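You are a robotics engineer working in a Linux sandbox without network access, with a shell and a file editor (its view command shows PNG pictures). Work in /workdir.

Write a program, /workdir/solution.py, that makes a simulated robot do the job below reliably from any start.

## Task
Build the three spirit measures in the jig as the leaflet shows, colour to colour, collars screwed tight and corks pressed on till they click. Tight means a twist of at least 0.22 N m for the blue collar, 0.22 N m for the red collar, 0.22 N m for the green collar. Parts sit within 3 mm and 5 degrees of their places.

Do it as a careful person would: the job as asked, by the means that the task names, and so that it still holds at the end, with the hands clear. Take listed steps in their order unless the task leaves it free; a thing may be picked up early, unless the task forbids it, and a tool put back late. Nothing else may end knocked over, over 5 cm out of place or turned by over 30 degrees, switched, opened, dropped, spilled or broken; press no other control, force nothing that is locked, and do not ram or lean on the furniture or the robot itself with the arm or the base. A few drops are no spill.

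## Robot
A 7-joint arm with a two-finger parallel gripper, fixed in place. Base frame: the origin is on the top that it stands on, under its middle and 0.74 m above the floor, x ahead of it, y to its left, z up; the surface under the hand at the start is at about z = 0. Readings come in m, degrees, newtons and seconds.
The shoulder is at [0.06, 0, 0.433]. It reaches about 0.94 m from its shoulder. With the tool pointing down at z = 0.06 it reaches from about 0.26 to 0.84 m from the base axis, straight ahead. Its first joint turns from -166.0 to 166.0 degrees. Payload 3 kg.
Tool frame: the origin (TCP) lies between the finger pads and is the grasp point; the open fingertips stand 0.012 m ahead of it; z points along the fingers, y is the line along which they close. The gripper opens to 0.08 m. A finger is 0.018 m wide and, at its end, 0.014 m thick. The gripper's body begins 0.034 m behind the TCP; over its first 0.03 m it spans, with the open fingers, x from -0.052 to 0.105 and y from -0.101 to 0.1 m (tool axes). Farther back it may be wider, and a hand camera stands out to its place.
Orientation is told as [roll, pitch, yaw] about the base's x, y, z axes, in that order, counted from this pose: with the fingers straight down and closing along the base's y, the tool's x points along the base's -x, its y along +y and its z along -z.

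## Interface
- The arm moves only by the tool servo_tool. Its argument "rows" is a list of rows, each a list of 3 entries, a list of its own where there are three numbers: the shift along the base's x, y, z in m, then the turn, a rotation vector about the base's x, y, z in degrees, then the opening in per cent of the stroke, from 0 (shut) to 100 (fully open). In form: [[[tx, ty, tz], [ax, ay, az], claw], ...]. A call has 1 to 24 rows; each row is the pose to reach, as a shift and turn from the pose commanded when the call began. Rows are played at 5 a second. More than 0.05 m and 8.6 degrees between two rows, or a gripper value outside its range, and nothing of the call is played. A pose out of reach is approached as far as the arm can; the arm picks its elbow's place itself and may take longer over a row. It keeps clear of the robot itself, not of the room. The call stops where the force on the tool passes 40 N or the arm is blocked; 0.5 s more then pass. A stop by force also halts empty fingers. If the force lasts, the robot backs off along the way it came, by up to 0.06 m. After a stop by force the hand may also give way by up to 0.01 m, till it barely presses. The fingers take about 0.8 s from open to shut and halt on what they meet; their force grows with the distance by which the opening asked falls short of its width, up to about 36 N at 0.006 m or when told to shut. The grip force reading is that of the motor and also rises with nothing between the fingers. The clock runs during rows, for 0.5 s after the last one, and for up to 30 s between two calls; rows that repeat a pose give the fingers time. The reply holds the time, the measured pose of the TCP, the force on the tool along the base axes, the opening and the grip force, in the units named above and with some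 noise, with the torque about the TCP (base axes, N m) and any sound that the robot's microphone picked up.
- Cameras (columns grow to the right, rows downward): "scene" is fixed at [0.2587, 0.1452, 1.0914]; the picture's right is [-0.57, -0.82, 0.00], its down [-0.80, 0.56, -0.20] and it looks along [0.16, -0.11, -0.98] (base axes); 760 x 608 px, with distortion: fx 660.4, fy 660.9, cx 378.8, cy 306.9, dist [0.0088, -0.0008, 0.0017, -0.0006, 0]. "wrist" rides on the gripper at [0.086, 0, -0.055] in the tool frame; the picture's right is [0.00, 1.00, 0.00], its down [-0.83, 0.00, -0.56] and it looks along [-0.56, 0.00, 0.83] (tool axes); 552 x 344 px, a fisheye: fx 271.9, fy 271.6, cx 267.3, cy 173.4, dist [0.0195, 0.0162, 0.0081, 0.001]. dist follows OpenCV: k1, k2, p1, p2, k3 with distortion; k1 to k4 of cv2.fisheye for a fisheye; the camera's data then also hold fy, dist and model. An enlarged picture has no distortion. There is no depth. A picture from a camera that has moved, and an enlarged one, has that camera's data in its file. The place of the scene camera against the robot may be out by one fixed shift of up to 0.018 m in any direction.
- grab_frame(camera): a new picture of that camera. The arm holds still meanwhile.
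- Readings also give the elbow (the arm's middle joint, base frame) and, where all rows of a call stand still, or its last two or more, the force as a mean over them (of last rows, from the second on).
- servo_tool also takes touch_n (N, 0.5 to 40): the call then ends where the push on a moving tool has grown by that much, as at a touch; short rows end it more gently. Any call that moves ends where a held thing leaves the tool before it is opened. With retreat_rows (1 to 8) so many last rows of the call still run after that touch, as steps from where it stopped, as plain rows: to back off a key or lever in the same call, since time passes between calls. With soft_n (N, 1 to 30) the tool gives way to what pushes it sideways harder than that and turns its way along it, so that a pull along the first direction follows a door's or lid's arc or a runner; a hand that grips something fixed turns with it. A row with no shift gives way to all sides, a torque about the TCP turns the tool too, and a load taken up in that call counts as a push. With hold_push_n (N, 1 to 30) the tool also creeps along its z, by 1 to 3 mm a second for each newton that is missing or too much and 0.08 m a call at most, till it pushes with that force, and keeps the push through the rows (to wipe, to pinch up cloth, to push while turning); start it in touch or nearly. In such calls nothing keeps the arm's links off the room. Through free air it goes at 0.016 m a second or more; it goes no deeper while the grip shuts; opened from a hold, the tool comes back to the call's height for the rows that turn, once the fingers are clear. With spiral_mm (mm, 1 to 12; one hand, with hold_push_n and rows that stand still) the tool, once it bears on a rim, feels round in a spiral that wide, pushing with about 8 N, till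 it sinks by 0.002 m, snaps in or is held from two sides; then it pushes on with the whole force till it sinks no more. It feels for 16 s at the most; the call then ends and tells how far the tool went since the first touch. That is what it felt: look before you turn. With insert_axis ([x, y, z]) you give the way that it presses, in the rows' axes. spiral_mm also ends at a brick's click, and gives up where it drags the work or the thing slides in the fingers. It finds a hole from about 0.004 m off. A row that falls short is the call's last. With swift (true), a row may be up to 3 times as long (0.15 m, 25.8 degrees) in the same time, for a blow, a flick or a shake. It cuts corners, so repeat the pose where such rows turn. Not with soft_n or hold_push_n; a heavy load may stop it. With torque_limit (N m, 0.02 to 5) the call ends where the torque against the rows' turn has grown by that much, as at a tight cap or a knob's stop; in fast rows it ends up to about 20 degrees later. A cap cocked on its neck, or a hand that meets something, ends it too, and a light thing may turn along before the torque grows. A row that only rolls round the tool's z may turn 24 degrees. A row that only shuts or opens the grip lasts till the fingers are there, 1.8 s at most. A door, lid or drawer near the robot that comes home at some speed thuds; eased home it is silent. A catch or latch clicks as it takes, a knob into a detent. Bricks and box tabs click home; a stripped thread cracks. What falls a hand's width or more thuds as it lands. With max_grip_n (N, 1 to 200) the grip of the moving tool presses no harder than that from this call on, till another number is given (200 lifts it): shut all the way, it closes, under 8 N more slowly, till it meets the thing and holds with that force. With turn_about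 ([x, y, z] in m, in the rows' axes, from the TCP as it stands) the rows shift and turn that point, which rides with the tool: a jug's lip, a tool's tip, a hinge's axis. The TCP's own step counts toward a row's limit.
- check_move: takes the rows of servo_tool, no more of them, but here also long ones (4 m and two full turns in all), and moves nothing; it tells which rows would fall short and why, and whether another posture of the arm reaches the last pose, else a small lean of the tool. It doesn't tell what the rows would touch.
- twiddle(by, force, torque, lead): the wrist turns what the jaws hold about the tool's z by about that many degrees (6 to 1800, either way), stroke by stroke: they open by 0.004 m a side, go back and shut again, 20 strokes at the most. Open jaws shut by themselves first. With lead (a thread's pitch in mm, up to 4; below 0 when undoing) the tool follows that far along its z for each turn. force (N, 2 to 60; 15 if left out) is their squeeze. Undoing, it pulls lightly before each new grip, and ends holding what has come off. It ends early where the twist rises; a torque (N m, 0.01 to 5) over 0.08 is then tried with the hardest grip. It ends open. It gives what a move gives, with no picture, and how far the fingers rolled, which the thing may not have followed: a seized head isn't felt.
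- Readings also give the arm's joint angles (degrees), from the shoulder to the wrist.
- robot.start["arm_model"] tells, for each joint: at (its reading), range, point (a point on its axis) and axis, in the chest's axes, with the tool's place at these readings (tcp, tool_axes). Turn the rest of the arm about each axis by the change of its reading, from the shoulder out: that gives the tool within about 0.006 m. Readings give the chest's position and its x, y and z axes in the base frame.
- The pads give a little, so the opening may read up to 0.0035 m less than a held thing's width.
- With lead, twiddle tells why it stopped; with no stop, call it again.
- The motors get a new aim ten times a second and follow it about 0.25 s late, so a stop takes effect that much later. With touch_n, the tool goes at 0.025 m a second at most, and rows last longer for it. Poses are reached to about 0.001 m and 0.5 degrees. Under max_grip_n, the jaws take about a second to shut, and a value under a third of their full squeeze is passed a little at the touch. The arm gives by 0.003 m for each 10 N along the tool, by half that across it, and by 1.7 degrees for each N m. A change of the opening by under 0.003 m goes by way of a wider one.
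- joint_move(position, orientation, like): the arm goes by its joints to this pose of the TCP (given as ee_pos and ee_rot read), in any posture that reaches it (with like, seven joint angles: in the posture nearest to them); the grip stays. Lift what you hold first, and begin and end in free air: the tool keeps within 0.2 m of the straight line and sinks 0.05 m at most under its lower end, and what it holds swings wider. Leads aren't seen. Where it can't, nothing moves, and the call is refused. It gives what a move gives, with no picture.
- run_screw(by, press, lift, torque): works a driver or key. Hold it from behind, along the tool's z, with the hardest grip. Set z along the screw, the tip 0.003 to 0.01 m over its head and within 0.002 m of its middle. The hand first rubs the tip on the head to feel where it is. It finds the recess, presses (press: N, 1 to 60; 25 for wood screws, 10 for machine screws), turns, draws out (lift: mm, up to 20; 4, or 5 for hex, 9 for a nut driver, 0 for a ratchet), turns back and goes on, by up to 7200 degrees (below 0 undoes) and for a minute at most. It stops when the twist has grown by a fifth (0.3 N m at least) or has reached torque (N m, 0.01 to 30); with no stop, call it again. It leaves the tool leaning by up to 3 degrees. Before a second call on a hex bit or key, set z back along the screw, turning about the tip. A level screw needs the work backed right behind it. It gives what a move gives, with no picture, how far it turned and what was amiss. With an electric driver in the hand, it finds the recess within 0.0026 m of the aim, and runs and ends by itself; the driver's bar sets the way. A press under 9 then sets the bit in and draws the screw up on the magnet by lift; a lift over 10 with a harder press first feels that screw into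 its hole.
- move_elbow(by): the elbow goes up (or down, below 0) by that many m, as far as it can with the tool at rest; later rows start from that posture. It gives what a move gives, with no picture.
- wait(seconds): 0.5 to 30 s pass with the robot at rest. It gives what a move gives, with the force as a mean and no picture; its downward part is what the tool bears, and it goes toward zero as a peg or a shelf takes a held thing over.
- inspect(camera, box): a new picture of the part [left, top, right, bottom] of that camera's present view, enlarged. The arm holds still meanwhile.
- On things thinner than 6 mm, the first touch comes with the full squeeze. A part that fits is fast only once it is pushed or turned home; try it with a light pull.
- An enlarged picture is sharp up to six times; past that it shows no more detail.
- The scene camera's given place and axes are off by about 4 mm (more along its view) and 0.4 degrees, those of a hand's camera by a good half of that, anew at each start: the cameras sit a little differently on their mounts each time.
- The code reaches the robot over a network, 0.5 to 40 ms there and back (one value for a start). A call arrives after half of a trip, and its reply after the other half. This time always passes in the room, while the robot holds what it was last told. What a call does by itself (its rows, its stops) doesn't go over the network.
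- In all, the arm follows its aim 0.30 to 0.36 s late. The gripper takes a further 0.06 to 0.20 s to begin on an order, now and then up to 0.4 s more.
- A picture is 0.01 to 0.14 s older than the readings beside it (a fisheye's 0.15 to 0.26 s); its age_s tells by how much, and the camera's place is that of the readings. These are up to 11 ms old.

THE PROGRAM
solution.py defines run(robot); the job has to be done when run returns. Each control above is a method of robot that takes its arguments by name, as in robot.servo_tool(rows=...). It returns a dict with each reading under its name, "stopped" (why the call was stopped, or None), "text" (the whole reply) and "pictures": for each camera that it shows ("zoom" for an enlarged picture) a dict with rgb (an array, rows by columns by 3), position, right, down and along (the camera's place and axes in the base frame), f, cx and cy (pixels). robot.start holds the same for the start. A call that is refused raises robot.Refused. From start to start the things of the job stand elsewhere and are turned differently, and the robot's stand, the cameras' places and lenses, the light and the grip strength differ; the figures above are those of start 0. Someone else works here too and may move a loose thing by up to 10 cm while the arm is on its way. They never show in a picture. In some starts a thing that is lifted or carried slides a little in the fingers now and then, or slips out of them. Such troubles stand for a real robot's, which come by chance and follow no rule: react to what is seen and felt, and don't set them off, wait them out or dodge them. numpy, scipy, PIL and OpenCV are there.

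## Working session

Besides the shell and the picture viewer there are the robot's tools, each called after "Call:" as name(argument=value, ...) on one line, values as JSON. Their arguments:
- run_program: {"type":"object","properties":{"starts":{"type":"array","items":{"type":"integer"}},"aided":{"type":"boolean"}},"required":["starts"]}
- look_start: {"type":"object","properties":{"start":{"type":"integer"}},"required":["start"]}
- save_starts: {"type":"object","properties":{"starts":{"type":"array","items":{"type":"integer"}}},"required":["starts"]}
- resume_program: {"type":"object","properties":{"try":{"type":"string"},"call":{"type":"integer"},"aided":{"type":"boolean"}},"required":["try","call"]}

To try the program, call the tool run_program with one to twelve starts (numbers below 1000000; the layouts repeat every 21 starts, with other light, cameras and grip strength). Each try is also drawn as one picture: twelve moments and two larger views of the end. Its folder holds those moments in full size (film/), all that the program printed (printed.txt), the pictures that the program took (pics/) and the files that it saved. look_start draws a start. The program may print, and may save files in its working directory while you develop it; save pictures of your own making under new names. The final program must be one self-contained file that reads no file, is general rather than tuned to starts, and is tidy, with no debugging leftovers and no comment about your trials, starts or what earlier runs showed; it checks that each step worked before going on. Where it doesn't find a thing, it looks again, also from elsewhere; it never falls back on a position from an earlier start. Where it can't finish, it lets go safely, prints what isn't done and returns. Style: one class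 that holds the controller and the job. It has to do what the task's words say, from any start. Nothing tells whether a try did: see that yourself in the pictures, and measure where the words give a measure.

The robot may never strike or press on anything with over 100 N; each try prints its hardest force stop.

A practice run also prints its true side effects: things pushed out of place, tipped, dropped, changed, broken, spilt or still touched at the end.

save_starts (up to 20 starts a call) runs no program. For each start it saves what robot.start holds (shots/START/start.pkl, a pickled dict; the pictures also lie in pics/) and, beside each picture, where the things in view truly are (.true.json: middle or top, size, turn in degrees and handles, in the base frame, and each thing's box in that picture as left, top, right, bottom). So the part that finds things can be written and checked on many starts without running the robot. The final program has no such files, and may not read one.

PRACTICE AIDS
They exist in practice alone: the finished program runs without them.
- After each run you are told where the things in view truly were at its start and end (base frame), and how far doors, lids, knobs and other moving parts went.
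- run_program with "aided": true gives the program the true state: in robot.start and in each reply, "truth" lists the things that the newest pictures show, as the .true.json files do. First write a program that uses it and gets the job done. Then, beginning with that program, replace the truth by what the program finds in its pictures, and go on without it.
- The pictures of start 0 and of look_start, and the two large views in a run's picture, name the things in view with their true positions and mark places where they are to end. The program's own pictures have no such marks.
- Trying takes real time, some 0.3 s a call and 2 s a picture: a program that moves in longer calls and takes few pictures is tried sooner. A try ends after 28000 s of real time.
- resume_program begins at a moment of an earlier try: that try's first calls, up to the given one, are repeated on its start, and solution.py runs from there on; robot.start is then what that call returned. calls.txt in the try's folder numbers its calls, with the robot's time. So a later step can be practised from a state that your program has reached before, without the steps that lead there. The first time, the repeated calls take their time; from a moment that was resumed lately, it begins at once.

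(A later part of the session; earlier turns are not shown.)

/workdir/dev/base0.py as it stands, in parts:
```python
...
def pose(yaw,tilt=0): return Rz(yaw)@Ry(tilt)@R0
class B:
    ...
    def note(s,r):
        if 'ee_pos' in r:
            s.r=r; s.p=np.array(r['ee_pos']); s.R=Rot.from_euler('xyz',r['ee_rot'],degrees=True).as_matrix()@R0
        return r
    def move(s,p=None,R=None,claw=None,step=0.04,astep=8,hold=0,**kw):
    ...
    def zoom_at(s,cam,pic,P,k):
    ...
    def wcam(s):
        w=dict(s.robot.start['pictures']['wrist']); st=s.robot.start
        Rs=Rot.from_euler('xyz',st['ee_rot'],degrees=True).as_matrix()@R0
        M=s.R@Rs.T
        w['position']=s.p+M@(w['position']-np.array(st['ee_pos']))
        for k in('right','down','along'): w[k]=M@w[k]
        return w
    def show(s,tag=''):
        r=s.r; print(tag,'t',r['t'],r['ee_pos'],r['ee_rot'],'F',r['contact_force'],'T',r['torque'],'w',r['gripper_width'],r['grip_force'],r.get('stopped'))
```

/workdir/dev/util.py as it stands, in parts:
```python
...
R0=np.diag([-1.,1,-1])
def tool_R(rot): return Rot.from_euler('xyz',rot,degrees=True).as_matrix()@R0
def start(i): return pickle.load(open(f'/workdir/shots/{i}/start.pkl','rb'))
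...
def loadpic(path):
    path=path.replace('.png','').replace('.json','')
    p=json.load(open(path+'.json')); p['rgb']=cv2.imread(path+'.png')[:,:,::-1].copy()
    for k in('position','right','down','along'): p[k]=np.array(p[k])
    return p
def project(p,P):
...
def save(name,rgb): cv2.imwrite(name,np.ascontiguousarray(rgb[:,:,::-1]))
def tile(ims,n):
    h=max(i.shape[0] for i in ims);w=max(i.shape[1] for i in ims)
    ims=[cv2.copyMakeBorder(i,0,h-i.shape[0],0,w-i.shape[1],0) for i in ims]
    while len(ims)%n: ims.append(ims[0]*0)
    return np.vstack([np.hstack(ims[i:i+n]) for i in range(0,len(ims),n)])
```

View /tmp/m1.png

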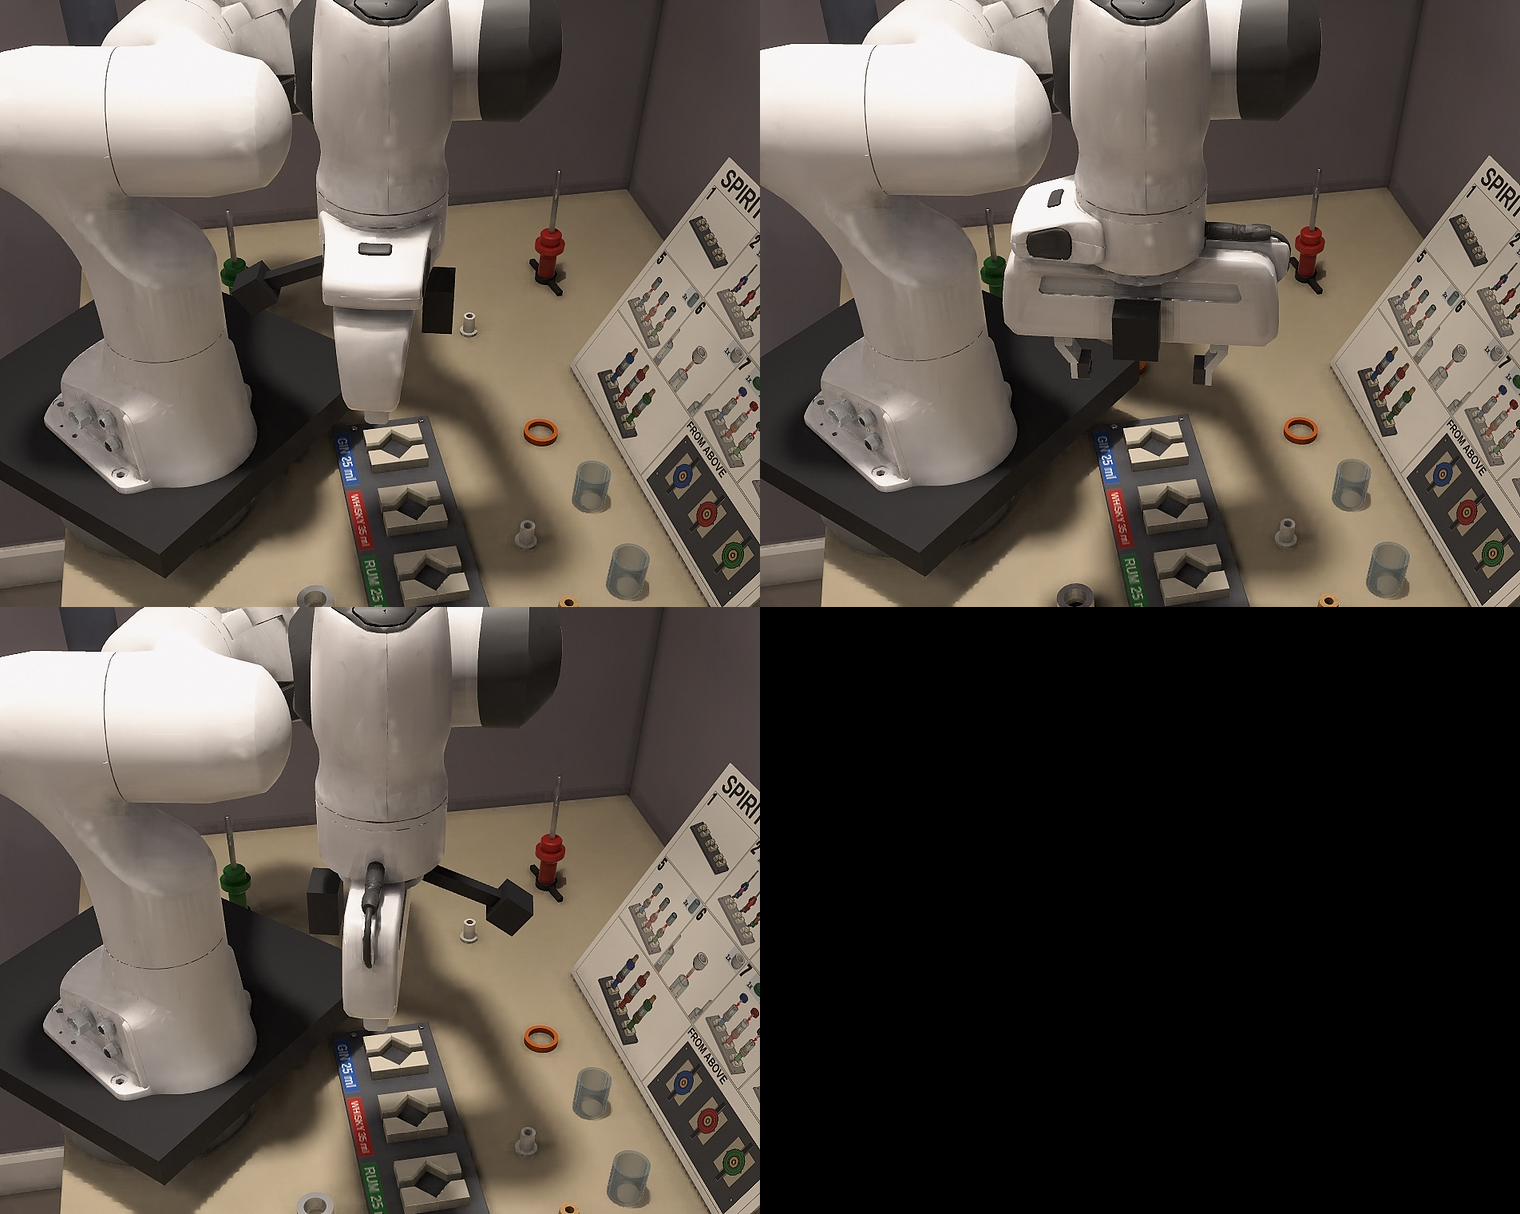

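```bash
cd /workdir/dev; cat > kin.py <<'E'
from util import *
LO=np.array([-164,-99,-164,6,-164,-33,-209.]);HI=np.array([164,99,164,174,164,179,119.])
def rx(a): c,s=np.cos(a),np.sin(a); return np.array([[1,0,0],[0,c,-s],[0,s,c]])
def ry(a): c,s=np.cos(a),np.sin(a); return np.array([[c,0,s],[0,1,0],[-s,0,c]])
def rz(a): c,s=np.cos(a),np.sin(a); return np.array([[c,-s,0],[s,c,0],[0,0,1]])
SH=np.array([0.06,0,0.433])
def fk(q):
    q=np.radians(q)
    R3=rz(q[0])@ry(q[1])@rz(q[2]); E=SH+R3@[0.0825,0,0.316]
    R4=R3@ry(q[3]); W=E+R4@[-0.0825,0,0.384]
    R6=R4@rz(q[4])@ry(q[5]); F=W+R6@[-0.088,0,0]
    R7=R6@rz(q[6]); return F+R7@[0,0,0.207],R7,E,W
def ik(p,R,q7):
    "all solutions for given q7"
    R6=R@rz(-np.radians(q7)); W=p-0.207*R[:,2]+0.088*R6[:,0]
    d=W-SH; L=np.linalg.norm(d); a=np.hypot(.0825,.316); b=np.hypot(.0825,.384)
    c=(L*L-a*a-b*b)/(2*a*b)
    if abs(c)>1: return []
    q4=np.arccos(c)+np.arctan2(.0825,.316)+np.arctan2(.0825,.384)
    v=ry(-q4)@[.0825,0,.316]+[-.0825,0,.384]
    u=R6.T@d; rho=np.hypot(u[0],u[2])
    if abs(v[2])>rho: return []
    out=[]
    for sg in(1,-1):
        q6=np.arctan2(-u[0],u[2])+sg*np.arccos(v[2]/rho)
        q6=(q6+np.pi/2)%(2*np.pi)-np.pi/2
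        t=ry(q6)@u; q5=np.arctan2(-t[1]*np.sign(v[0]),t[0]*np.sign(v[0]))
        R3=R6@ry(-q6)@rz(-q5)@ry(-q4)
        for s2 in(1,-1):
            q2=s2*np.arccos(np.clip(R3[2,2],-1,1)); q1=np.arctan2(s2*R3[1,2],s2*R3[0,2]); q3=np.arctan2(s2*R3[2,1],-s2*R3[2,0])
            out.append(np.r_[np.degrees([q1,q2,q3,q4,q5,q6]),q7])
    return out
if __name__=='__main__':
    for i in range(10):
        s=start(i); p,R,E,W=fk(s['joint angles']); print(np.round(p-s['ee_pos'],4),np.round(Rot.from_matrix(R@tool_R(s['ee_rot']).T).as_rotvec(degrees=True),2),np.round(E-s['elbow'],4))
    print(fk([-56.3, -98.8, 70.3, 174.0, 71.4, 100.7, -50.7])[0])
    for r in(0.21,0.25):
      for z in(0.02,0.08,0.13,0.17,0.22,0.3):
        print('r',r,'z',z)
        for q7 in range(0,181,15):
            for q in ik(np.array([0.06+r,0,z]),R0,-q7):
                if (q>LO).all() and (q<HI).all() and abs(q[0])<100:
                    assert np.allclose(fk(q)[0],[0.06+r,0,z])
                    if abs(q[4])<=180 and fk(q)[2][2]>0.4: print('   ',np.round(q).astype(int),np.round(fk(q)[2],2))
E
python3 kin.py | head -150
```

```text
[ 0.0003 -0.      0.0003] [ 0.01 -0.02  0.1 ] [ 0.002  -0.0005  0.0004]
[-0.0002  0.     -0.0002] [-0.03 -0.01 -0.  ] [ 0.0006 -0.      0.0012]
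[ 0.0001 -0.0001  0.0002] [ 0.01  0.02 -0.08] [ 0.0021 -0.0004 -0.0019]
[ 0.0001 -0.0002  0.0001] [ 0.  0. -0.] [0.0012 0.0006 0.0017]
[-0.0003 -0.0006 -0.0005] [-0.05  0.09 -0.01] [-0.0006  0.0006  0.0001]
[-0.0005  0.0005 -0.0006] [ 0.09  0.04 -0.02] [ 0.0008 -0.0008  0.0009]
[-0.     -0.0007  0.0003] [ 0.01  0.   -0.1 ] [-0.0015  0.0038 -0.0002]
[0.0002 0.0001 0.0004] [ 0.06 -0.03 -0.01] [-0.0002  0.0003 -0.0012]
[-0.0002  0.0004 -0.0002] [0.04 0.05 0.02] [ 0.0009 -0.0031  0.0012]
[-0.0002 -0.0004 -0.0006] [-0.07  0.08 -0.06] [ 0.0001 -0.0014  0.0017]
[0.30231911 0.0007491  0.30306603]
r 0.21 z 0.02
    [-72 -76 139 163 134  64 -60] [0.02 0.32 0.45]
    [ 88  62 -39 160 131  47 -75] [0.12 0.31 0.53]
    [-92 -62 141 160 131  47 -75] [0.12 0.31 0.53]
    [ 68  51 -32 157 132  33 -90] [0.21 0.25 0.58]
    [  50   45  -23  155  136   23 -105] [0.26 0.19 0.6 ]
    [  35   42  -15  152  143   16 -120] [0.29 0.14 0.61]
    [  24   41   -9  150  152   12 -135] [0.31 0.1  0.62]
    [  15   41   -5  148  161   10 -150] [0.32 0.06 0.62]
r 0.21 z 0.08
    [-69 -66 127 170 123  61 -60] [0.01 0.31 0.51]
    [ 89  46 -48 167 120  38 -75] [0.13 0.26 0.62]
    [-91 -46 132 167 120  38 -75] [0.13 0.26 0.62]
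    [ 65  33 -34 164 123  22 -90] [0.2  0.19 0.66]
    [  43   29  -20  161  130   12 -105] [0.24 0.13 0.67]
    [  28   28  -10  158  139    7 -120] [0.26 0.09 0.68]
    [  18   28   -4  156  149    4 -135] [0.27 0.06 0.67]
    [  11   28   -2  154  159    2 -150] [0.28 0.04 0.67]
r 0.21 z 0.13
    [ 80  19 -50 171 106  15 -75] [0.15 0.14 0.71]
    [ 33  13 -10 168 114   2 -90] [0.19 0.07 0.72]
    [  13   14    7  165  124   -2 -105] [0.21 0.04 0.72]
    [   5   16   11  162  136   -4 -120] [0.22 0.03 0.72]
    [   2   16   10  159  147   -5 -135] [0.23 0.02 0.71]
    [   1   17    8  158  158   -6 -150] [0.23 0.01 0.71]
r 0.21 z 0.17
    [-65  23  83 170 105 -24 -90] [ 0.19 -0.09  0.72]
    [ -56   15   74  167  121  -17 -105] [ 0.18 -0.04  0.73]
    [ -47   12   62  164  133  -15 -120] [ 0.19 -0.03  0.73]
    [ -36   11   48  161  146  -14 -135] [ 0.19 -0.02  0.73]
    [ -24   10   32  159  157  -13 -150] [ 0.19 -0.01  0.73]
r 0.21 z 0.22
    [ -89   22  104  165  132  -30 -120] [ 0.14 -0.1   0.73]
    [  91  -22  -76  165  132  -30 -120] [ 0.14 -0.1   0.73]
    [ -92   15  104  162  145  -26 -135] [ 0.14 -0.07  0.74]
    [  88  -15  -76  162  145  -26 -135] [ 0.14 -0.07  0.74]
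    [ -96    9  104  160  157  -24 -150] [ 0.14 -0.04  0.75]
    [  84   -9  -76  160  157  -24 -150] [ 0.14 -0.04  0.75]
r 0.21 z 0.3
r 0.25 z 0.02
    [  0  44   0 165   0 -30   0] [0.34 0.   0.6 ]
    [ -9  45  11 165  15 -30 -15] [ 0.34 -0.03  0.6 ]
    [-19  48  21 163  30 -32 -30] [ 0.34 -0.06  0.59]
    [-77 -79 134 158 128  65 -60] [0.05 0.33 0.44]
    [ 81  61 -42 155 124  44 -75] [0.16 0.29 0.53]
    [-99 -61 138 155 124  44 -75] [0.16 0.29 0.53]
    [ 59  48 -30 152 125  27 -90] [0.24 0.22 0.59]
    [  40   43  -18  149  130   16 -105] [0.29 0.15 0.61]
    [  26   41  -10  146  138   10 -120] [0.31 0.11 0.62]
    [  17   41   -5  144  148    6 -135] [0.32 0.07 0.62]
    [  10   41   -2  142  159    4 -150] [0.33 0.04 0.62]
r 0.25 z 0.08
    [  0  27   0 173   0 -20   0] [0.28 0.   0.68]
    [-10  28  14 172  18 -21 -15] [ 0.28 -0.02  0.67]
    [-19  31  26 171  36 -23 -30] [ 0.28 -0.04  0.67]
    [-29  35  37 168  51 -26 -45] [ 0.29 -0.07  0.65]
    [-74 -70 123 165 117  63 -60] [0.04 0.32 0.5 ]
    [ 79  43 -47 162 112  33 -75] [0.17 0.24 0.63]
    [ 48  30 -25 158 116  13 -90] [0.24 0.14 0.67]
    [  26   28   -8  155  124    5 -105] [0.26 0.09 0.67]
    [  15   28   -1  152  135    0 -120] [0.28 0.06 0.67]
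    [   9   29    2  149  146   -2 -135] [0.28 0.04 0.67]
    [   5   30    2  148  157   -3 -150] [0.29 0.02 0.67]
r 0.25 z 0.13
    [-18  14  34 173  60  -9 -45] [ 0.21 -0.    0.72]
    [-73 -54 111 169 103  51 -60] [0.05 0.28 0.59]
    [-17  16  35 169  77  -9 -60] [0.22 0.   0.72]
    [-23  18  40 165  91 -12 -75] [ 0.23 -0.01  0.71]
    [-31  21  48 165  89 -16 -75] [ 0.23 -0.03  0.71]
    [-15  18  32 162 106 -10 -90] [0.23 0.   0.71]
    [ -12   19   28  158  119  -10 -105] [0.24 0.   0.71]
    [ -10   20   23  155  132  -10 -120] [0.24 0.   0.71]
    [  -7   20   18  153  144  -10 -135] [0.24 0.   0.7 ]
    [  -5   20   12  151  156  -10 -150] [0.25 0.   0.7 ]
r 0.25 z 0.17
    [ -55   24   70  160  115  -25 -105] [ 0.21 -0.08  0.71]
    [ -45   18   58  157  130  -20 -120] [ 0.21 -0.05  0.72]
    [ -34   15   44  154  143  -18 -135] [ 0.21 -0.03  0.72]
    [ -23   14   30  152  156  -17 -150] [ 0.21 -0.02  0.72]
r 0.25 z 0.22
    [ -74   17   85  155  142  -29 -135] [ 0.17 -0.07  0.73]
    [ -67   11   75  153  155  -26 -150] [ 0.16 -0.04  0.74]
r 0.25 z 0.3
```

```bash
cd /workdir/dev; sed -n '2,/^if __name__/p' kin.py | sed '$d' > kin_body.py; cat > base1.py <<'E'
def best_ik(p,R,near=None):
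    best=None
    for q7 in range(-205,119,5):
        for q in ik(np.array(p,float),R,q7):
            m=np.minimum(q-LO,HI-q)
            if m.min()<3: continue
            c=np.sum(np.maximum(0,20-m)**2)/100+(q[2]/60)**2+(q[0]/200)**2+(0.5 if abs(q[4])>90 else 0)
            if best is None or c<best[0]: best=(c,q)
    return None if best is None else best[1]
def jm(b,p,R,q=None):
    q=best_ik(p,R) if q is None else q
    e=Rot.from_matrix(R@R0.T).as_euler('xyz',degrees=True)
    r=b.note(b.robot.joint_move(position=list(map(float,p)),orientation=list(map(float,e)),like=list(map(float,q))))
    print('jm want',np.round(q).astype(int),'got',r['joint angles'],'t',r['t'],'err',np.round(b.p-p,4),r['stopped'])
    return r
def view(P,az,tilt,d,off=0):
    "tool pose with P at distance d, off degrees below the optical axis"
    R=pose(az,-tilt); a=np.radians(34.1+off)
    ray=R@np.array([-np.sin(a),0,np.cos(a)])
    return np.array(P)-ray*d-R@np.array([0.086,0,-0.055]),R
E
cat base0.py kin_body.py base1.py - > ../solution.py <<'E'
def run(robot):
    b=B(robot)
    b.move(b.p+[-0.1,0,0.0])
    def shot(P,az,tilt,d,off,zs):
        p,R=view(P,az,tilt,d,off)
        jm(b,[p[0],p[1],0.25],R); b.move(p); b.show()
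        for z,k in zs: 
            q=b.zoom_at('wrist',b.wcam(),[P[0],P[1],z],k); print(q['rgb'].shape,q['f'],q['cx'],q['cy'],np.round(q['along'],3))
        b.move([p[0],p[1],0.25])
    shot([0.448,0.474,0.07],20,35,0.2,5,[(0.08,1.4),(0.06,5),(0.14,5),(0.01,4)])
    shot([0.448,0.474,0.07],100,35,0.2,5,[(0.08,1.4),(0.06,5),(0.14,5),(0.01,4)])
    shot([0.373,0.282,0.015],0,20,0.19,5,[(0.015,5)])
    shot([0.314,0.408,0.004],30,20,0.19,5,[(0.004,5)])
    shot([0.386,0.061,0.01],90,20,0.19,5,[(0.01,5)])
    shot([0.32,-0.184,0.007],-90,20,0.19,5,[(0.007,5)])
    shot([0.465,-0.119,0.022],-30,20,0.19,5,[(0.022,4)])
    shot([0.204,0.459,0.013],120,20,0.19,5,[(0.013,5)])
    jm(b,[0.27,0.10,0.21],pose(0))
    for z in (0.15,0.10,0.06,0.21): b.move([0.27,0.10,z]); print(b.r['joint angles'],b.r['t'])
    robot.grab_frame(camera='scene')
E
```

```text
(no output)
```

Call:
run_program(starts=[6])

```text
start 6: the program ran to its end; ended at 77 s after 45 calls; force stops 0; side effects: none; picture: runs/004_start6/film.png
truly, at the start (base frame, m): blue valve body middle [0.269, 0.575, 0.075], turned -33.0 degrees; seal ring middle [0.407, 0.166, 0.004], turned 135.0 degrees; plunger middle [0.499, 0.598, 0.013], turned -117.0 degrees; sight tube middle [0.465, -0.119, 0.022], turned -24.0 degrees; red valve body middle [0.448, 0.474, 0.082], turned 66.0 degrees; seal ring middle [0.079, 0.425, 0.004], turned 164.0 degrees; plunger middle [0.151, 0.255, 0.013], turned -25.0 degrees; sight tube middle [0.319, -0.004, 0.022], turned -89.0 degrees; spacer ring middle [0.386, 0.061, 0.011], turned -51.0 degrees; green valve body middle [0.049, 0.334, 0.075], turned -111.0 degrees; seal ring middle [0.314, 0.408, 0.004], turned 18.0 degrees; plunger middle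 [0.204, 0.459, 0.013], turned 174.0 degrees; sight tube middle [0.344, -0.08, 0.022], turned -25.0 degrees; blue collar middle [0.242, -0.043, 0.007], turned -63.0 degrees; blue cork middle [0.373, 0.282, 0.015], turned -167.0 degrees; red collar middle [0.32, -0.184, 0.007], turned 175.0 degrees
truly, at the end (base frame, m): blue valve body middle [0.269, 0.575, 0.075], turned -33.0 degrees; seal ring middle [0.407, 0.166, 0.004], turned 135.0 degrees; plunger middle [0.499, 0.598, 0.013], turned -117.0 degrees; sight tube middle [0.465, -0.119, 0.022], turned -24.0 degrees; red valve body middle [0.448, 0.474, 0.082], turned 66.0 degrees; seal ring middle [0.079, 0.425, 0.004], turned 164.0 degrees; plunger middle [0.151, 0.255, 0.013], turned -25.0 degrees; sight tube middle [0.319, -0.004, 0.022], turned -89.0 degrees; spacer ring middle [0.386, 0.061, 0.011], turned -51.0 degrees; green valve body middle [0.049, 0.334, 0.075], turned -111.0 degrees; seal ring middle [0.314, 0.408, 0.004], turned 18.0 degrees; plunger middle [0.204, 0.459, 0.013], turned 174.0 degrees; sight tube middle [0.344, -0.08, 0.022], turned -25.0 degrees; blue collar middle [0.242, -0.043, 0.007], turned -63.0 degrees; blue cork middle [0.373, 0.282, 0.015], turned -167.0 degrees; red collar middle [0.32, -0.184, 0.007], turned 175.0 degrees
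.0002] None
 t 13.8 [0.4638, 0.3837, 0.1282] [-0.2, -35.0, 100.1] F [-0.2, -0.1, -0.1] T [-0.01, 0.01, -0.02] w 0.0798 0.0 None
(552, 552, 3) 277.7 277.4 215.4 [-0.16   0.921 -0.355]
(552, 552, 3) 1322.3 279.7 210.3 [-0.16   0.921 -0.355]
(552, 552, 3) 1193.9 279.9 -315.3 [-0.161  0.921 -0.355]
(552, 552, 3) 1029.6 277.2 457.2 [-0.161  0.921 -0.355]
jm want [ 45  -9   1 164 -52  18  95] got [43.3, -9.6, 3.1, 164.1, -50.9, 17.9, 94.3] t 21.1 err [-0.0001 -0.0003  0.0003] None
 t 24.6 [0.3113, 0.2829, 0.0897] [-0.1, -19.9, -0.1] F [0.4, -0.2, -0.6] T [-0.02, 0.0, -0.02] w 0.0798 0.0 None
(552, 552, 3) 1315.1 284.8 155.3 [ 0.811 -0.003 -0.586]
jm want [ 22  -3  36 158 -49  10  75] got [25.0, -2.9, 32.7, 157.8, -49.5, 10.3, 76.0] t 30.8 err [0.0001 0.     0.0006] None
 t 32.6 [0.2584, 0.3787, 0.0806] [0.0, -20.0, 30.0] F [-0.6, -0.4, -0.2] T [0.0, -0.01, 0.04] w 0.0798 0.1 None
(552, 552, 3) 1328.2 298.0 164.1 [ 0.703  0.404 -0.584]
jm want [ -22  -15   17  165   41   39 -130] got [-21.6, -15.3, 17.2, 165.5, 41.2, 38.7, -129.7] t 40.5 err [-0.0001  0.0003  0.0004] None
 t 42.1 [0.3861, -0.0032, 0.0839] [0.0, -19.9, 90.0] F [-0.1, 0.1, 0.1] T [0.03, -0.01, 0.0] w 0.0798 0.0 None
(552, 552, 3) 1312.2 280.0 140.5 [ 0.     0.81  -0.586]
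jm want [ 26   4 -26 153 141 -30 -55] got [22.1, 3.4, -22.6, 152.6, 140.6, -30.0, -55.1] t 47.1 err [0.0005 0.0002 0.    ] None
 t 48.8 [0.319, -0.1174, 0.0811] [0.0, -19.9, -89.9] F [0.1, -0.1, -0.4] T [0.01, 0.01, 0.01] w 0.0798 0.1 None
(552, 552, 3) 1323.8 272.1 134.4 [-0.    -0.811 -0.585]
jm want [  -1    2    1  148  142  -16 -115] got [10.1, 1.9, -9.9, 147.7, 142.1, -16.1, -114.5] t 52.7 err [ 0.0002 -0.0001 -0.0001] None
 t 54.4 [0.4068, -0.0887, 0.096] [0.1, -20.0, -30.3] F [0.3, 0.4, -0.8] T [-0.03, -0.01, 0.03] w 0.0798 0.0 None
(552, 552, 3) 1043.0 260.3 164.5 [ 0.7   -0.41  -0.584]
jm want [-32  39  82 152 -53  25 -25] got [-31.9, 38.5, 82.1, 151.8, -51.9, 24.1, -25.6] t 62.0 err [-0.0001 -0.0003  0.0002] None
 t 63.6 [0.2342, 0.4048, 0.088] [0.0, -20.2, 119.9] F [-0.1, -0.4, -0.3] T [-0.01, -0.02, -0.04] w 0.0798 0.1 None
(552, 552, 3) 1328.2 287.6 159.3 [-0.405  0.705 -0.582]
jm want [ -47   13   82  157  148  -24 -115] got [-47.7, 13.9, 84.1, 158.0, 145.1, -24.6, -111.3] t 70.7 err [-0.0004  0.0001 -0.0002] None
[-7.0, 16.7, 47.9, 161.7, 119.7, -13.9, -80.5] 71.8
[49.2, 22.7, -4.9, 158.9, 125.6, 2.6, -80.6] 73.1
[56.2, 32.7, -12.3, 154.3, 132.9, 9.3, -87.3] 74.0
[-51.6, 22.4, 91.7, 161.0, 129.1, -29.6, -93.0] 77.2
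```

```bash
cd /workdir/dev; python3 -c "
from util import *
ims=[loadpic(f)['rgb'] for f in sorted(glob.glob('/workdir/runs/004_start6/pics/*zoom.png'))]
save('/tmp/m1.png',tile([ims[i] for i in (0,1,2,3,4,7)],3));save('/tmp/m2.png',tile(ims[8:],3))"; ls /workdir/runs/004_start6/pics/*png
```

```text
/workdir/runs/004_start6/pics/000_scene.png
/workdir/runs/004_start6/pics/000_wrist.png
/workdir/runs/004_start6/pics/005_zoom.png
/workdir/runs/004_start6/pics/006_zoom.png
/workdir/runs/004_start6/pics/007_zoom.png
/workdir/runs/004_start6/pics/008_zoom.png
/workdir/runs/004_start6/pics/013_zoom.png
/workdir/runs/004_start6/pics/014_zoom.png
/workdir/runs/004_start6/pics/015_zoom.png
/workdir/runs/004_start6/pics/016_zoom.png
/workdir/runs/004_start6/pics/021_zoom.png
/workdir/runs/004_start6/pics/027_zoom.png
/workdir/runs/004_start6/pics/032_zoom.png
/workdir/runs/004_start6/pics/037_zoom.png
/workdir/runs/004_start6/pics/042_zoom.png
/workdir/runs/004_start6/pics/047_zoom.png
/workdir/runs/004_start6/pics/056_scene.png
```

View /tmp/m1.png

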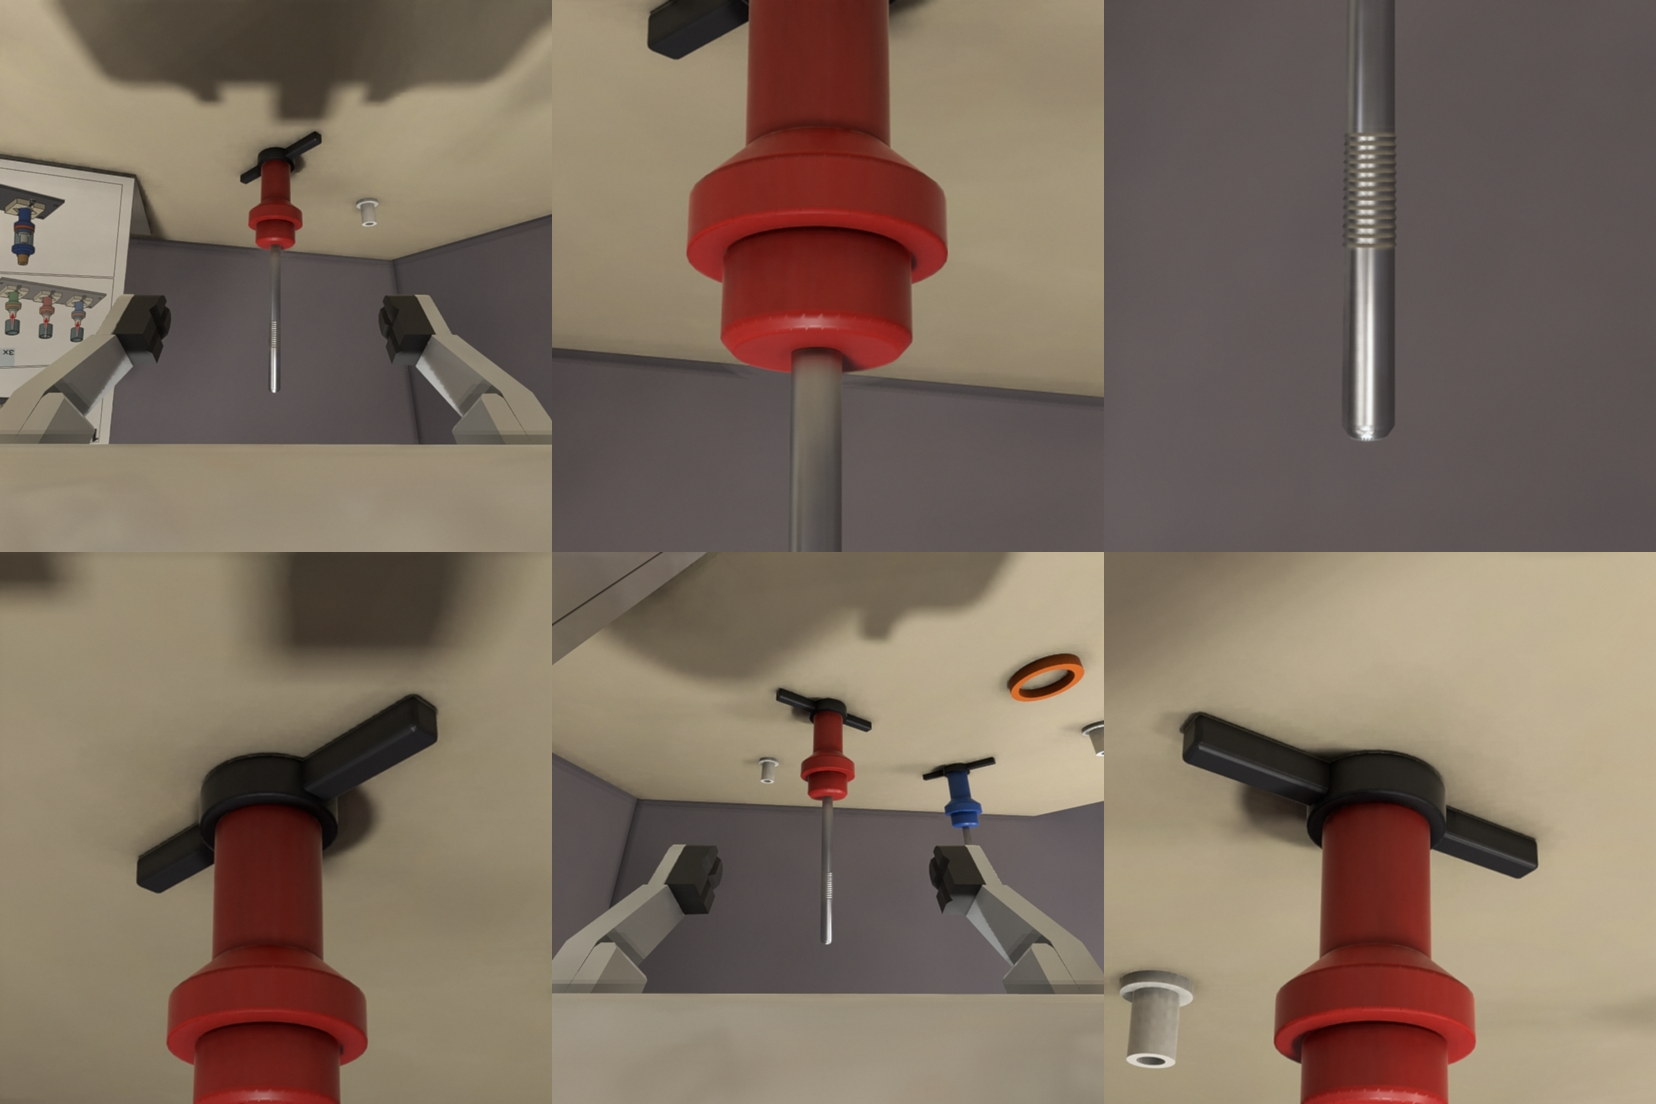

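View /tmp/m2.png

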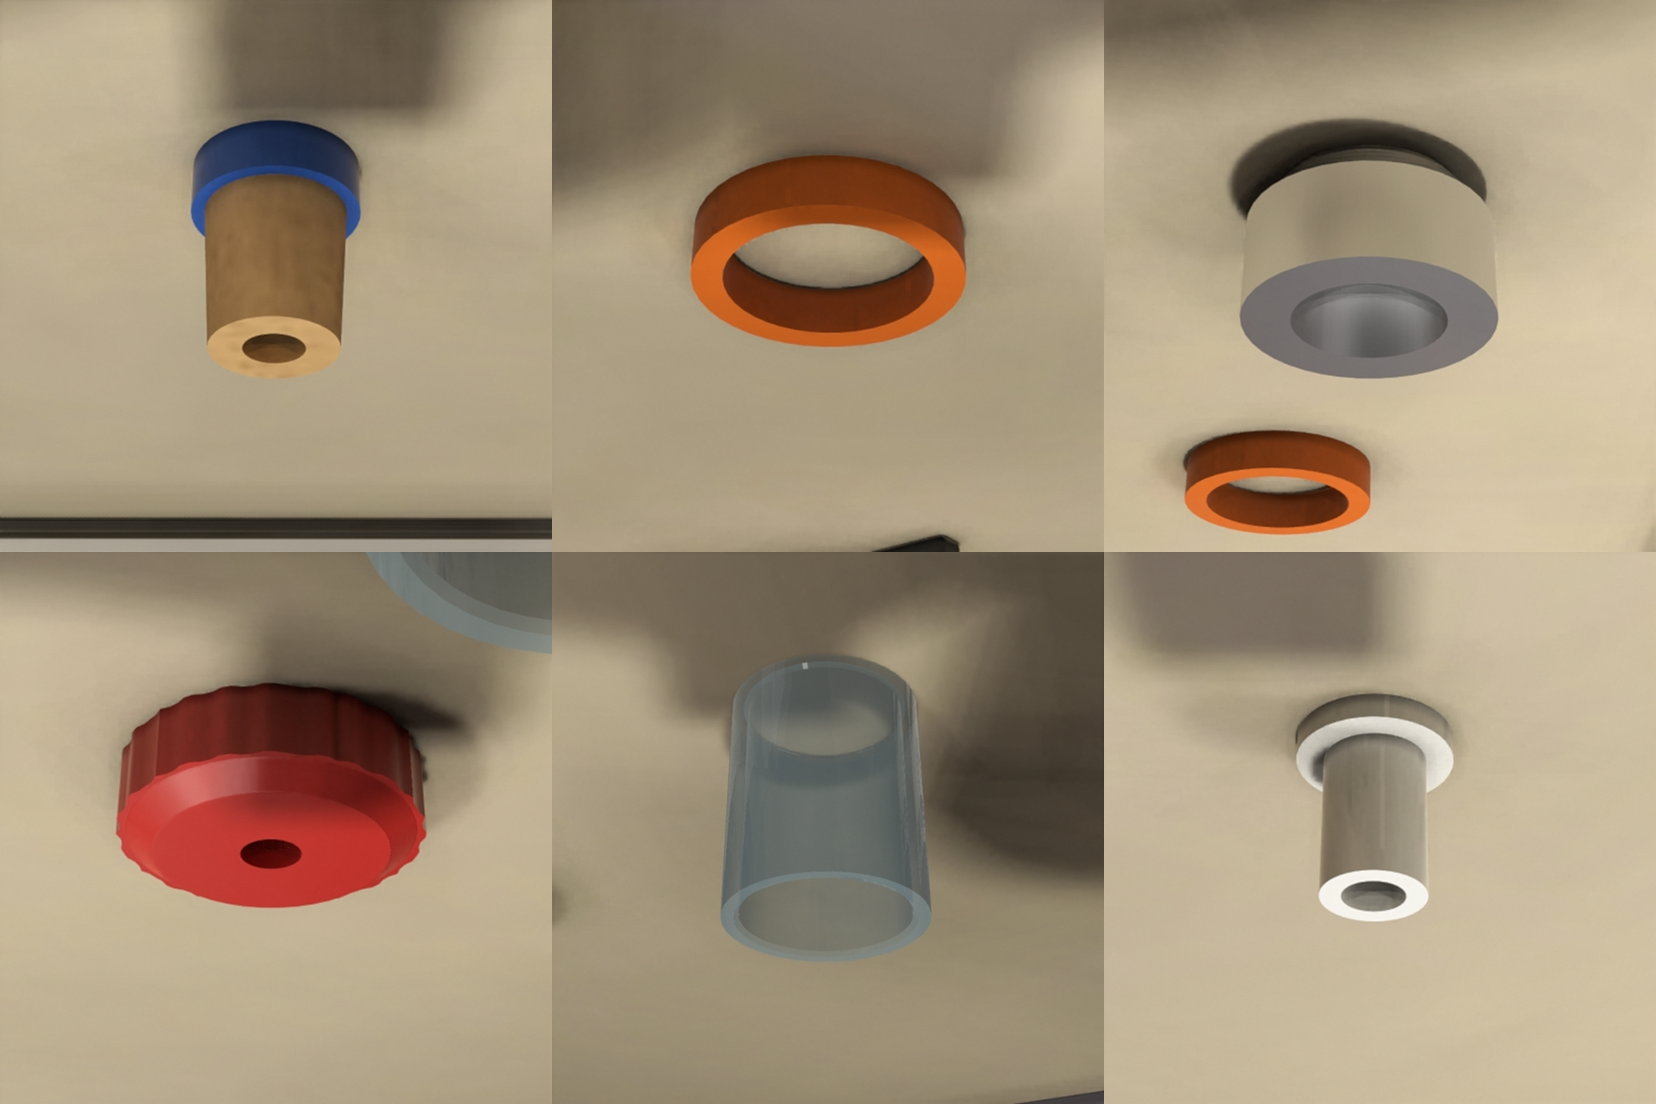

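```bash
cd /workdir/dev; cat > prof.py <<'E'
from util import *
D='/workdir/runs/004_start6/pics/'
def plane(n,P,z0,z1,half,res=0.0001):
    p=loadpic(D+n+'_zoom'); d=np.array([P[0],P[1],0])-p['position']; d[2]=0; d/=np.linalg.norm(d); u=np.array([d[1],-d[0],0])
    a=np.arange(-half,half,res); zs=np.arange(z1,z0,-res)
    A,Z=np.meshgrid(a,zs)
    W=np.array([P[0],P[1],0])+A[...,None]*u+Z[...,None]*np.array([0,0,1.])
    uv=project(p,W).astype(np.float32); im=cv2.remap(p['rgb'],uv[...,0],uv[...,1],cv2.INTER_CUBIC)
    o=im.copy()
    for k in range(int(np.ceil(z0*200)),int(z1*200)+1):
        y=int(round((z1-k/200)/res)); cv2.line(o,(0,y),(im.shape[1],y),(0,255,255),1); cv2.putText(im,str(k*5),(0,y-2),0,0.4,(255,255,0));cv2.putText(o,str(k*5),(0,y-2),0,0.4,(255,255,0))
    for k in range(-int(half*200),int(half*200)+1):
        x=int(round((k/200+half)/res)); cv2.line(o,(x,0),(x,im.shape[0]),(0,255,255),1)
    return cv2.addWeighted(im,0.7,o,0.3,0)
B=(0.448,0.474)
save('/tmp/m1.png',tile([plane('014',B,0.03,0.1,0.027),plane('015',B,0.1,0.17,0.027),plane('016',B,-0.01,0.06,0.027)],3))
save('/tmp/m2.png',tile([plane('021',(0.373,0.282),-0.012,0.04,0.027),plane('027',(0.314,0.408),-0.02,0.03,0.027),plane('032',(0.386,0.061),-0.015,0.035,0.027),plane('037',(0.32,-0.184),-0.02,0.03,0.027),plane('042',(0.465,-0.119),-0.005,0.055,0.027),plane('047',(0.204,0.459),-0.012,0.04,0.027)],3))
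E
python3 prof.py
```

```text
(no output)
```

View /tmp/m1.png

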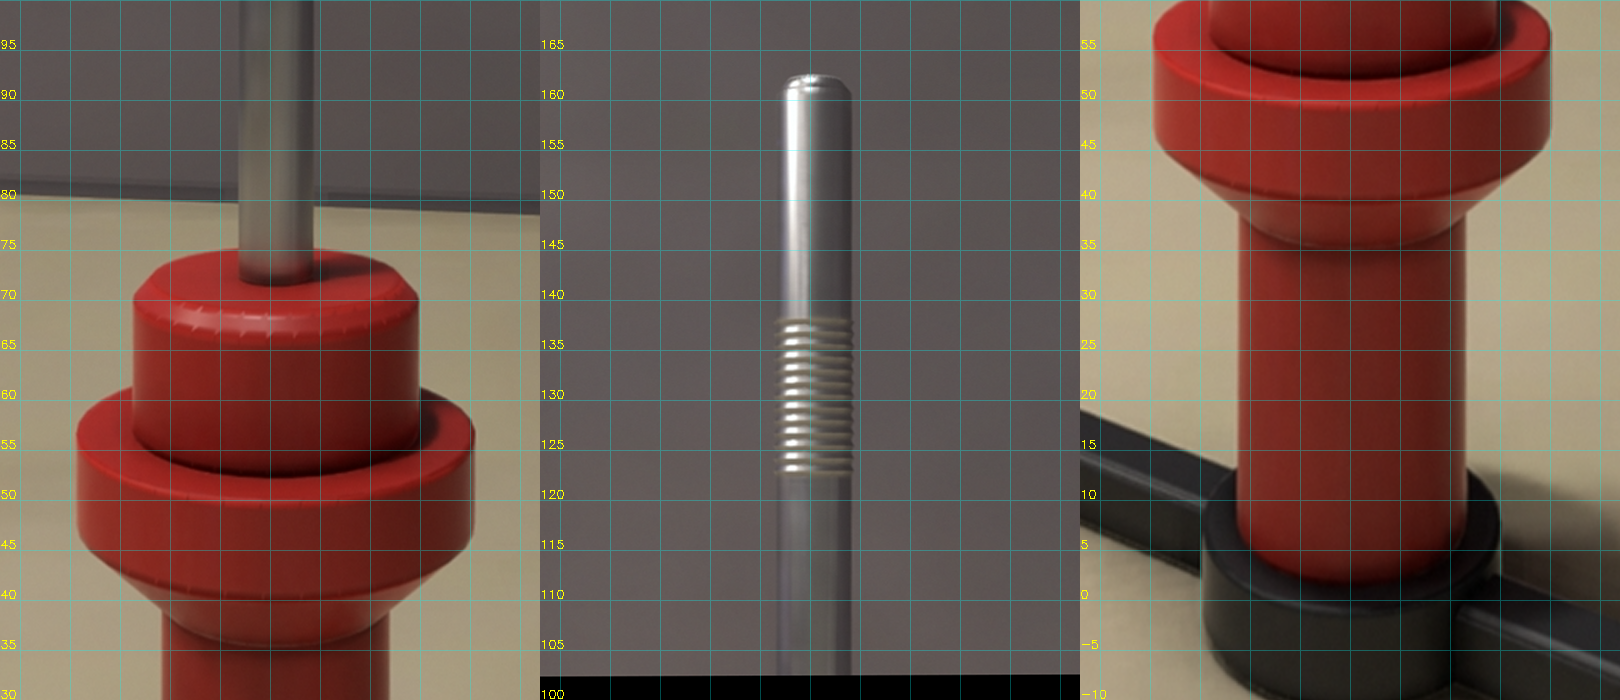

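View /tmp/m2.png

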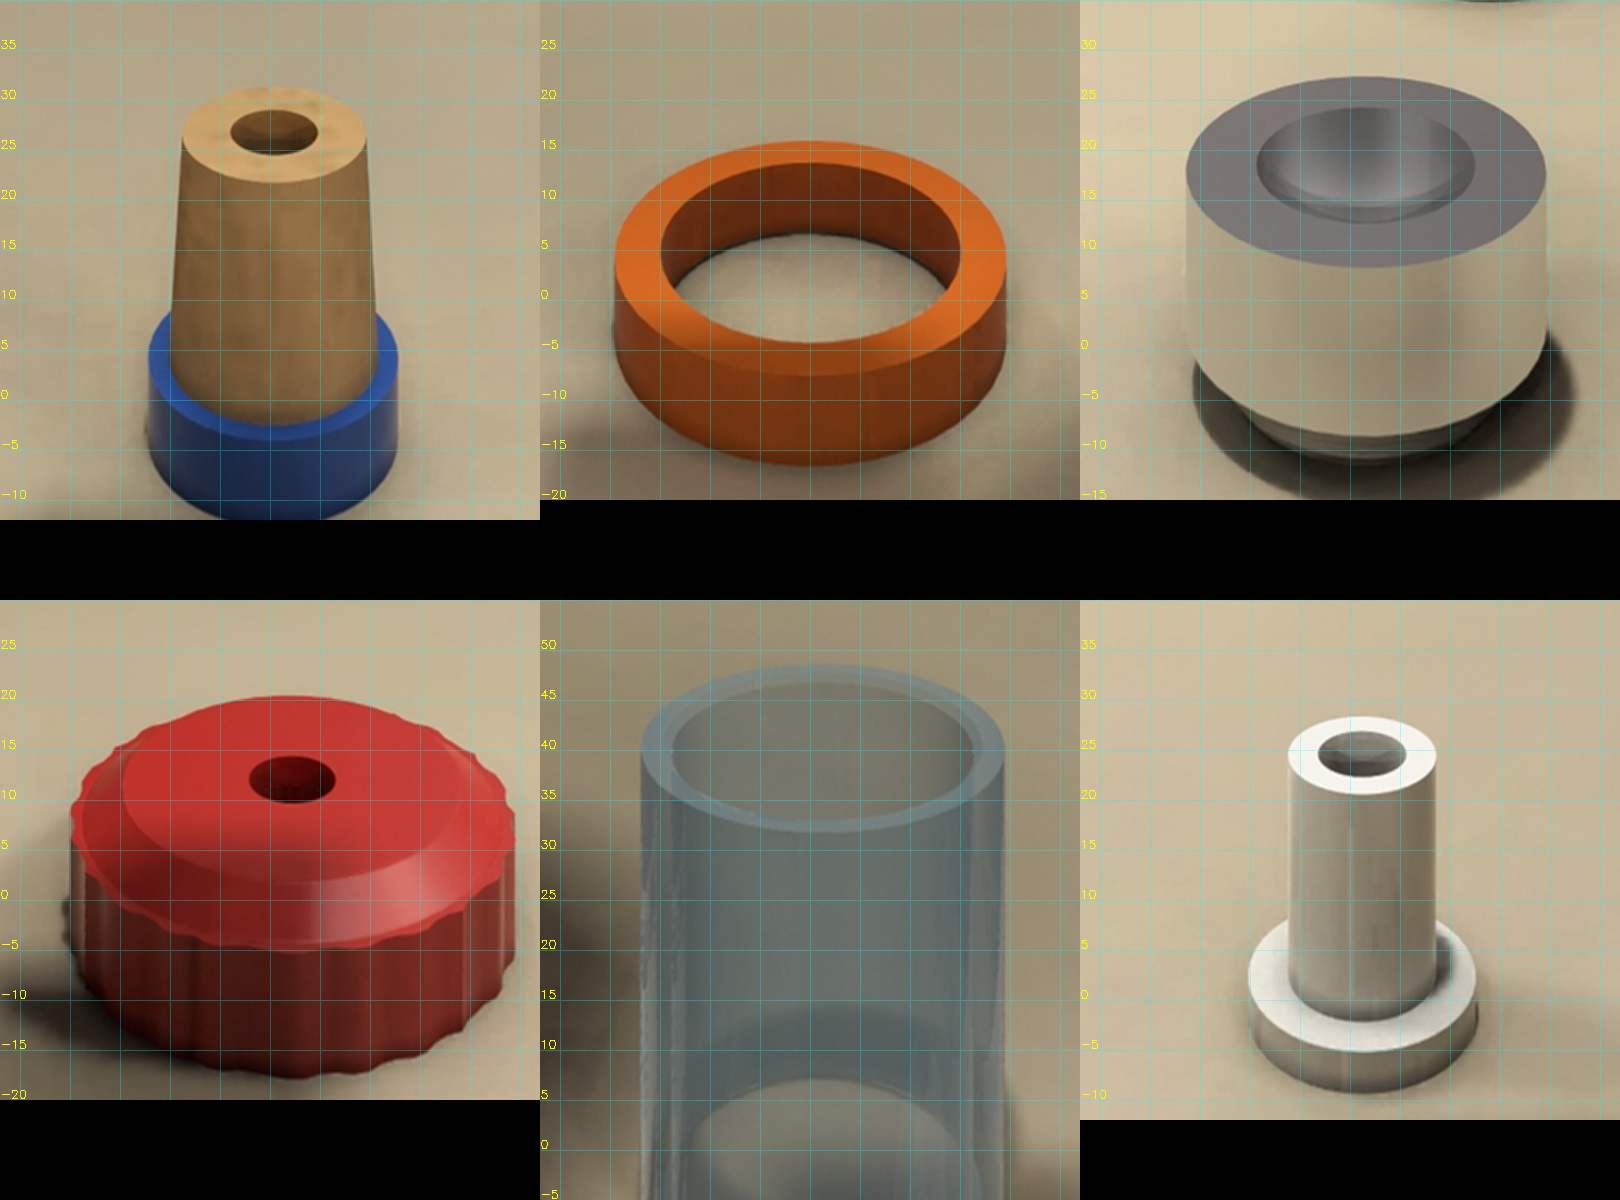

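```bash
cd /workdir/dev; cat base0.py kin_body.py base1.py - > ../solution.py <<'E'
def run(robot):
    b=B(robot)
    C=np.array([0.395,0.03,0.01]); a=np.radians(50); ax=np.array([np.cos(a),np.sin(a),0])
    def shot(P,az,tilt,d,off,ks):
        p,R=view(P,az,tilt,d,off)
        jm(b,[p[0],p[1],max(p[2],0.2)],R); b.move(p)
        for k in ks: b.zoom_at('wrist',b.wcam(),P,k)
        b.move([p[0],p[1],max(p[2],0.2)])
    shot(C,-40,-25,0.28,0,[1.6,5])
    shot(C,140,-10,0.26,0,[1.6,5])
    shot(C-0.095*ax,50,10,0.2,0,[1.6,4])
    shot(C,-40,25,0.2,0,[1.6,4])
    shot(C-0.095*ax,-130,5,0.2,0,[1.6,4])
E
```

```text
(no output)
```

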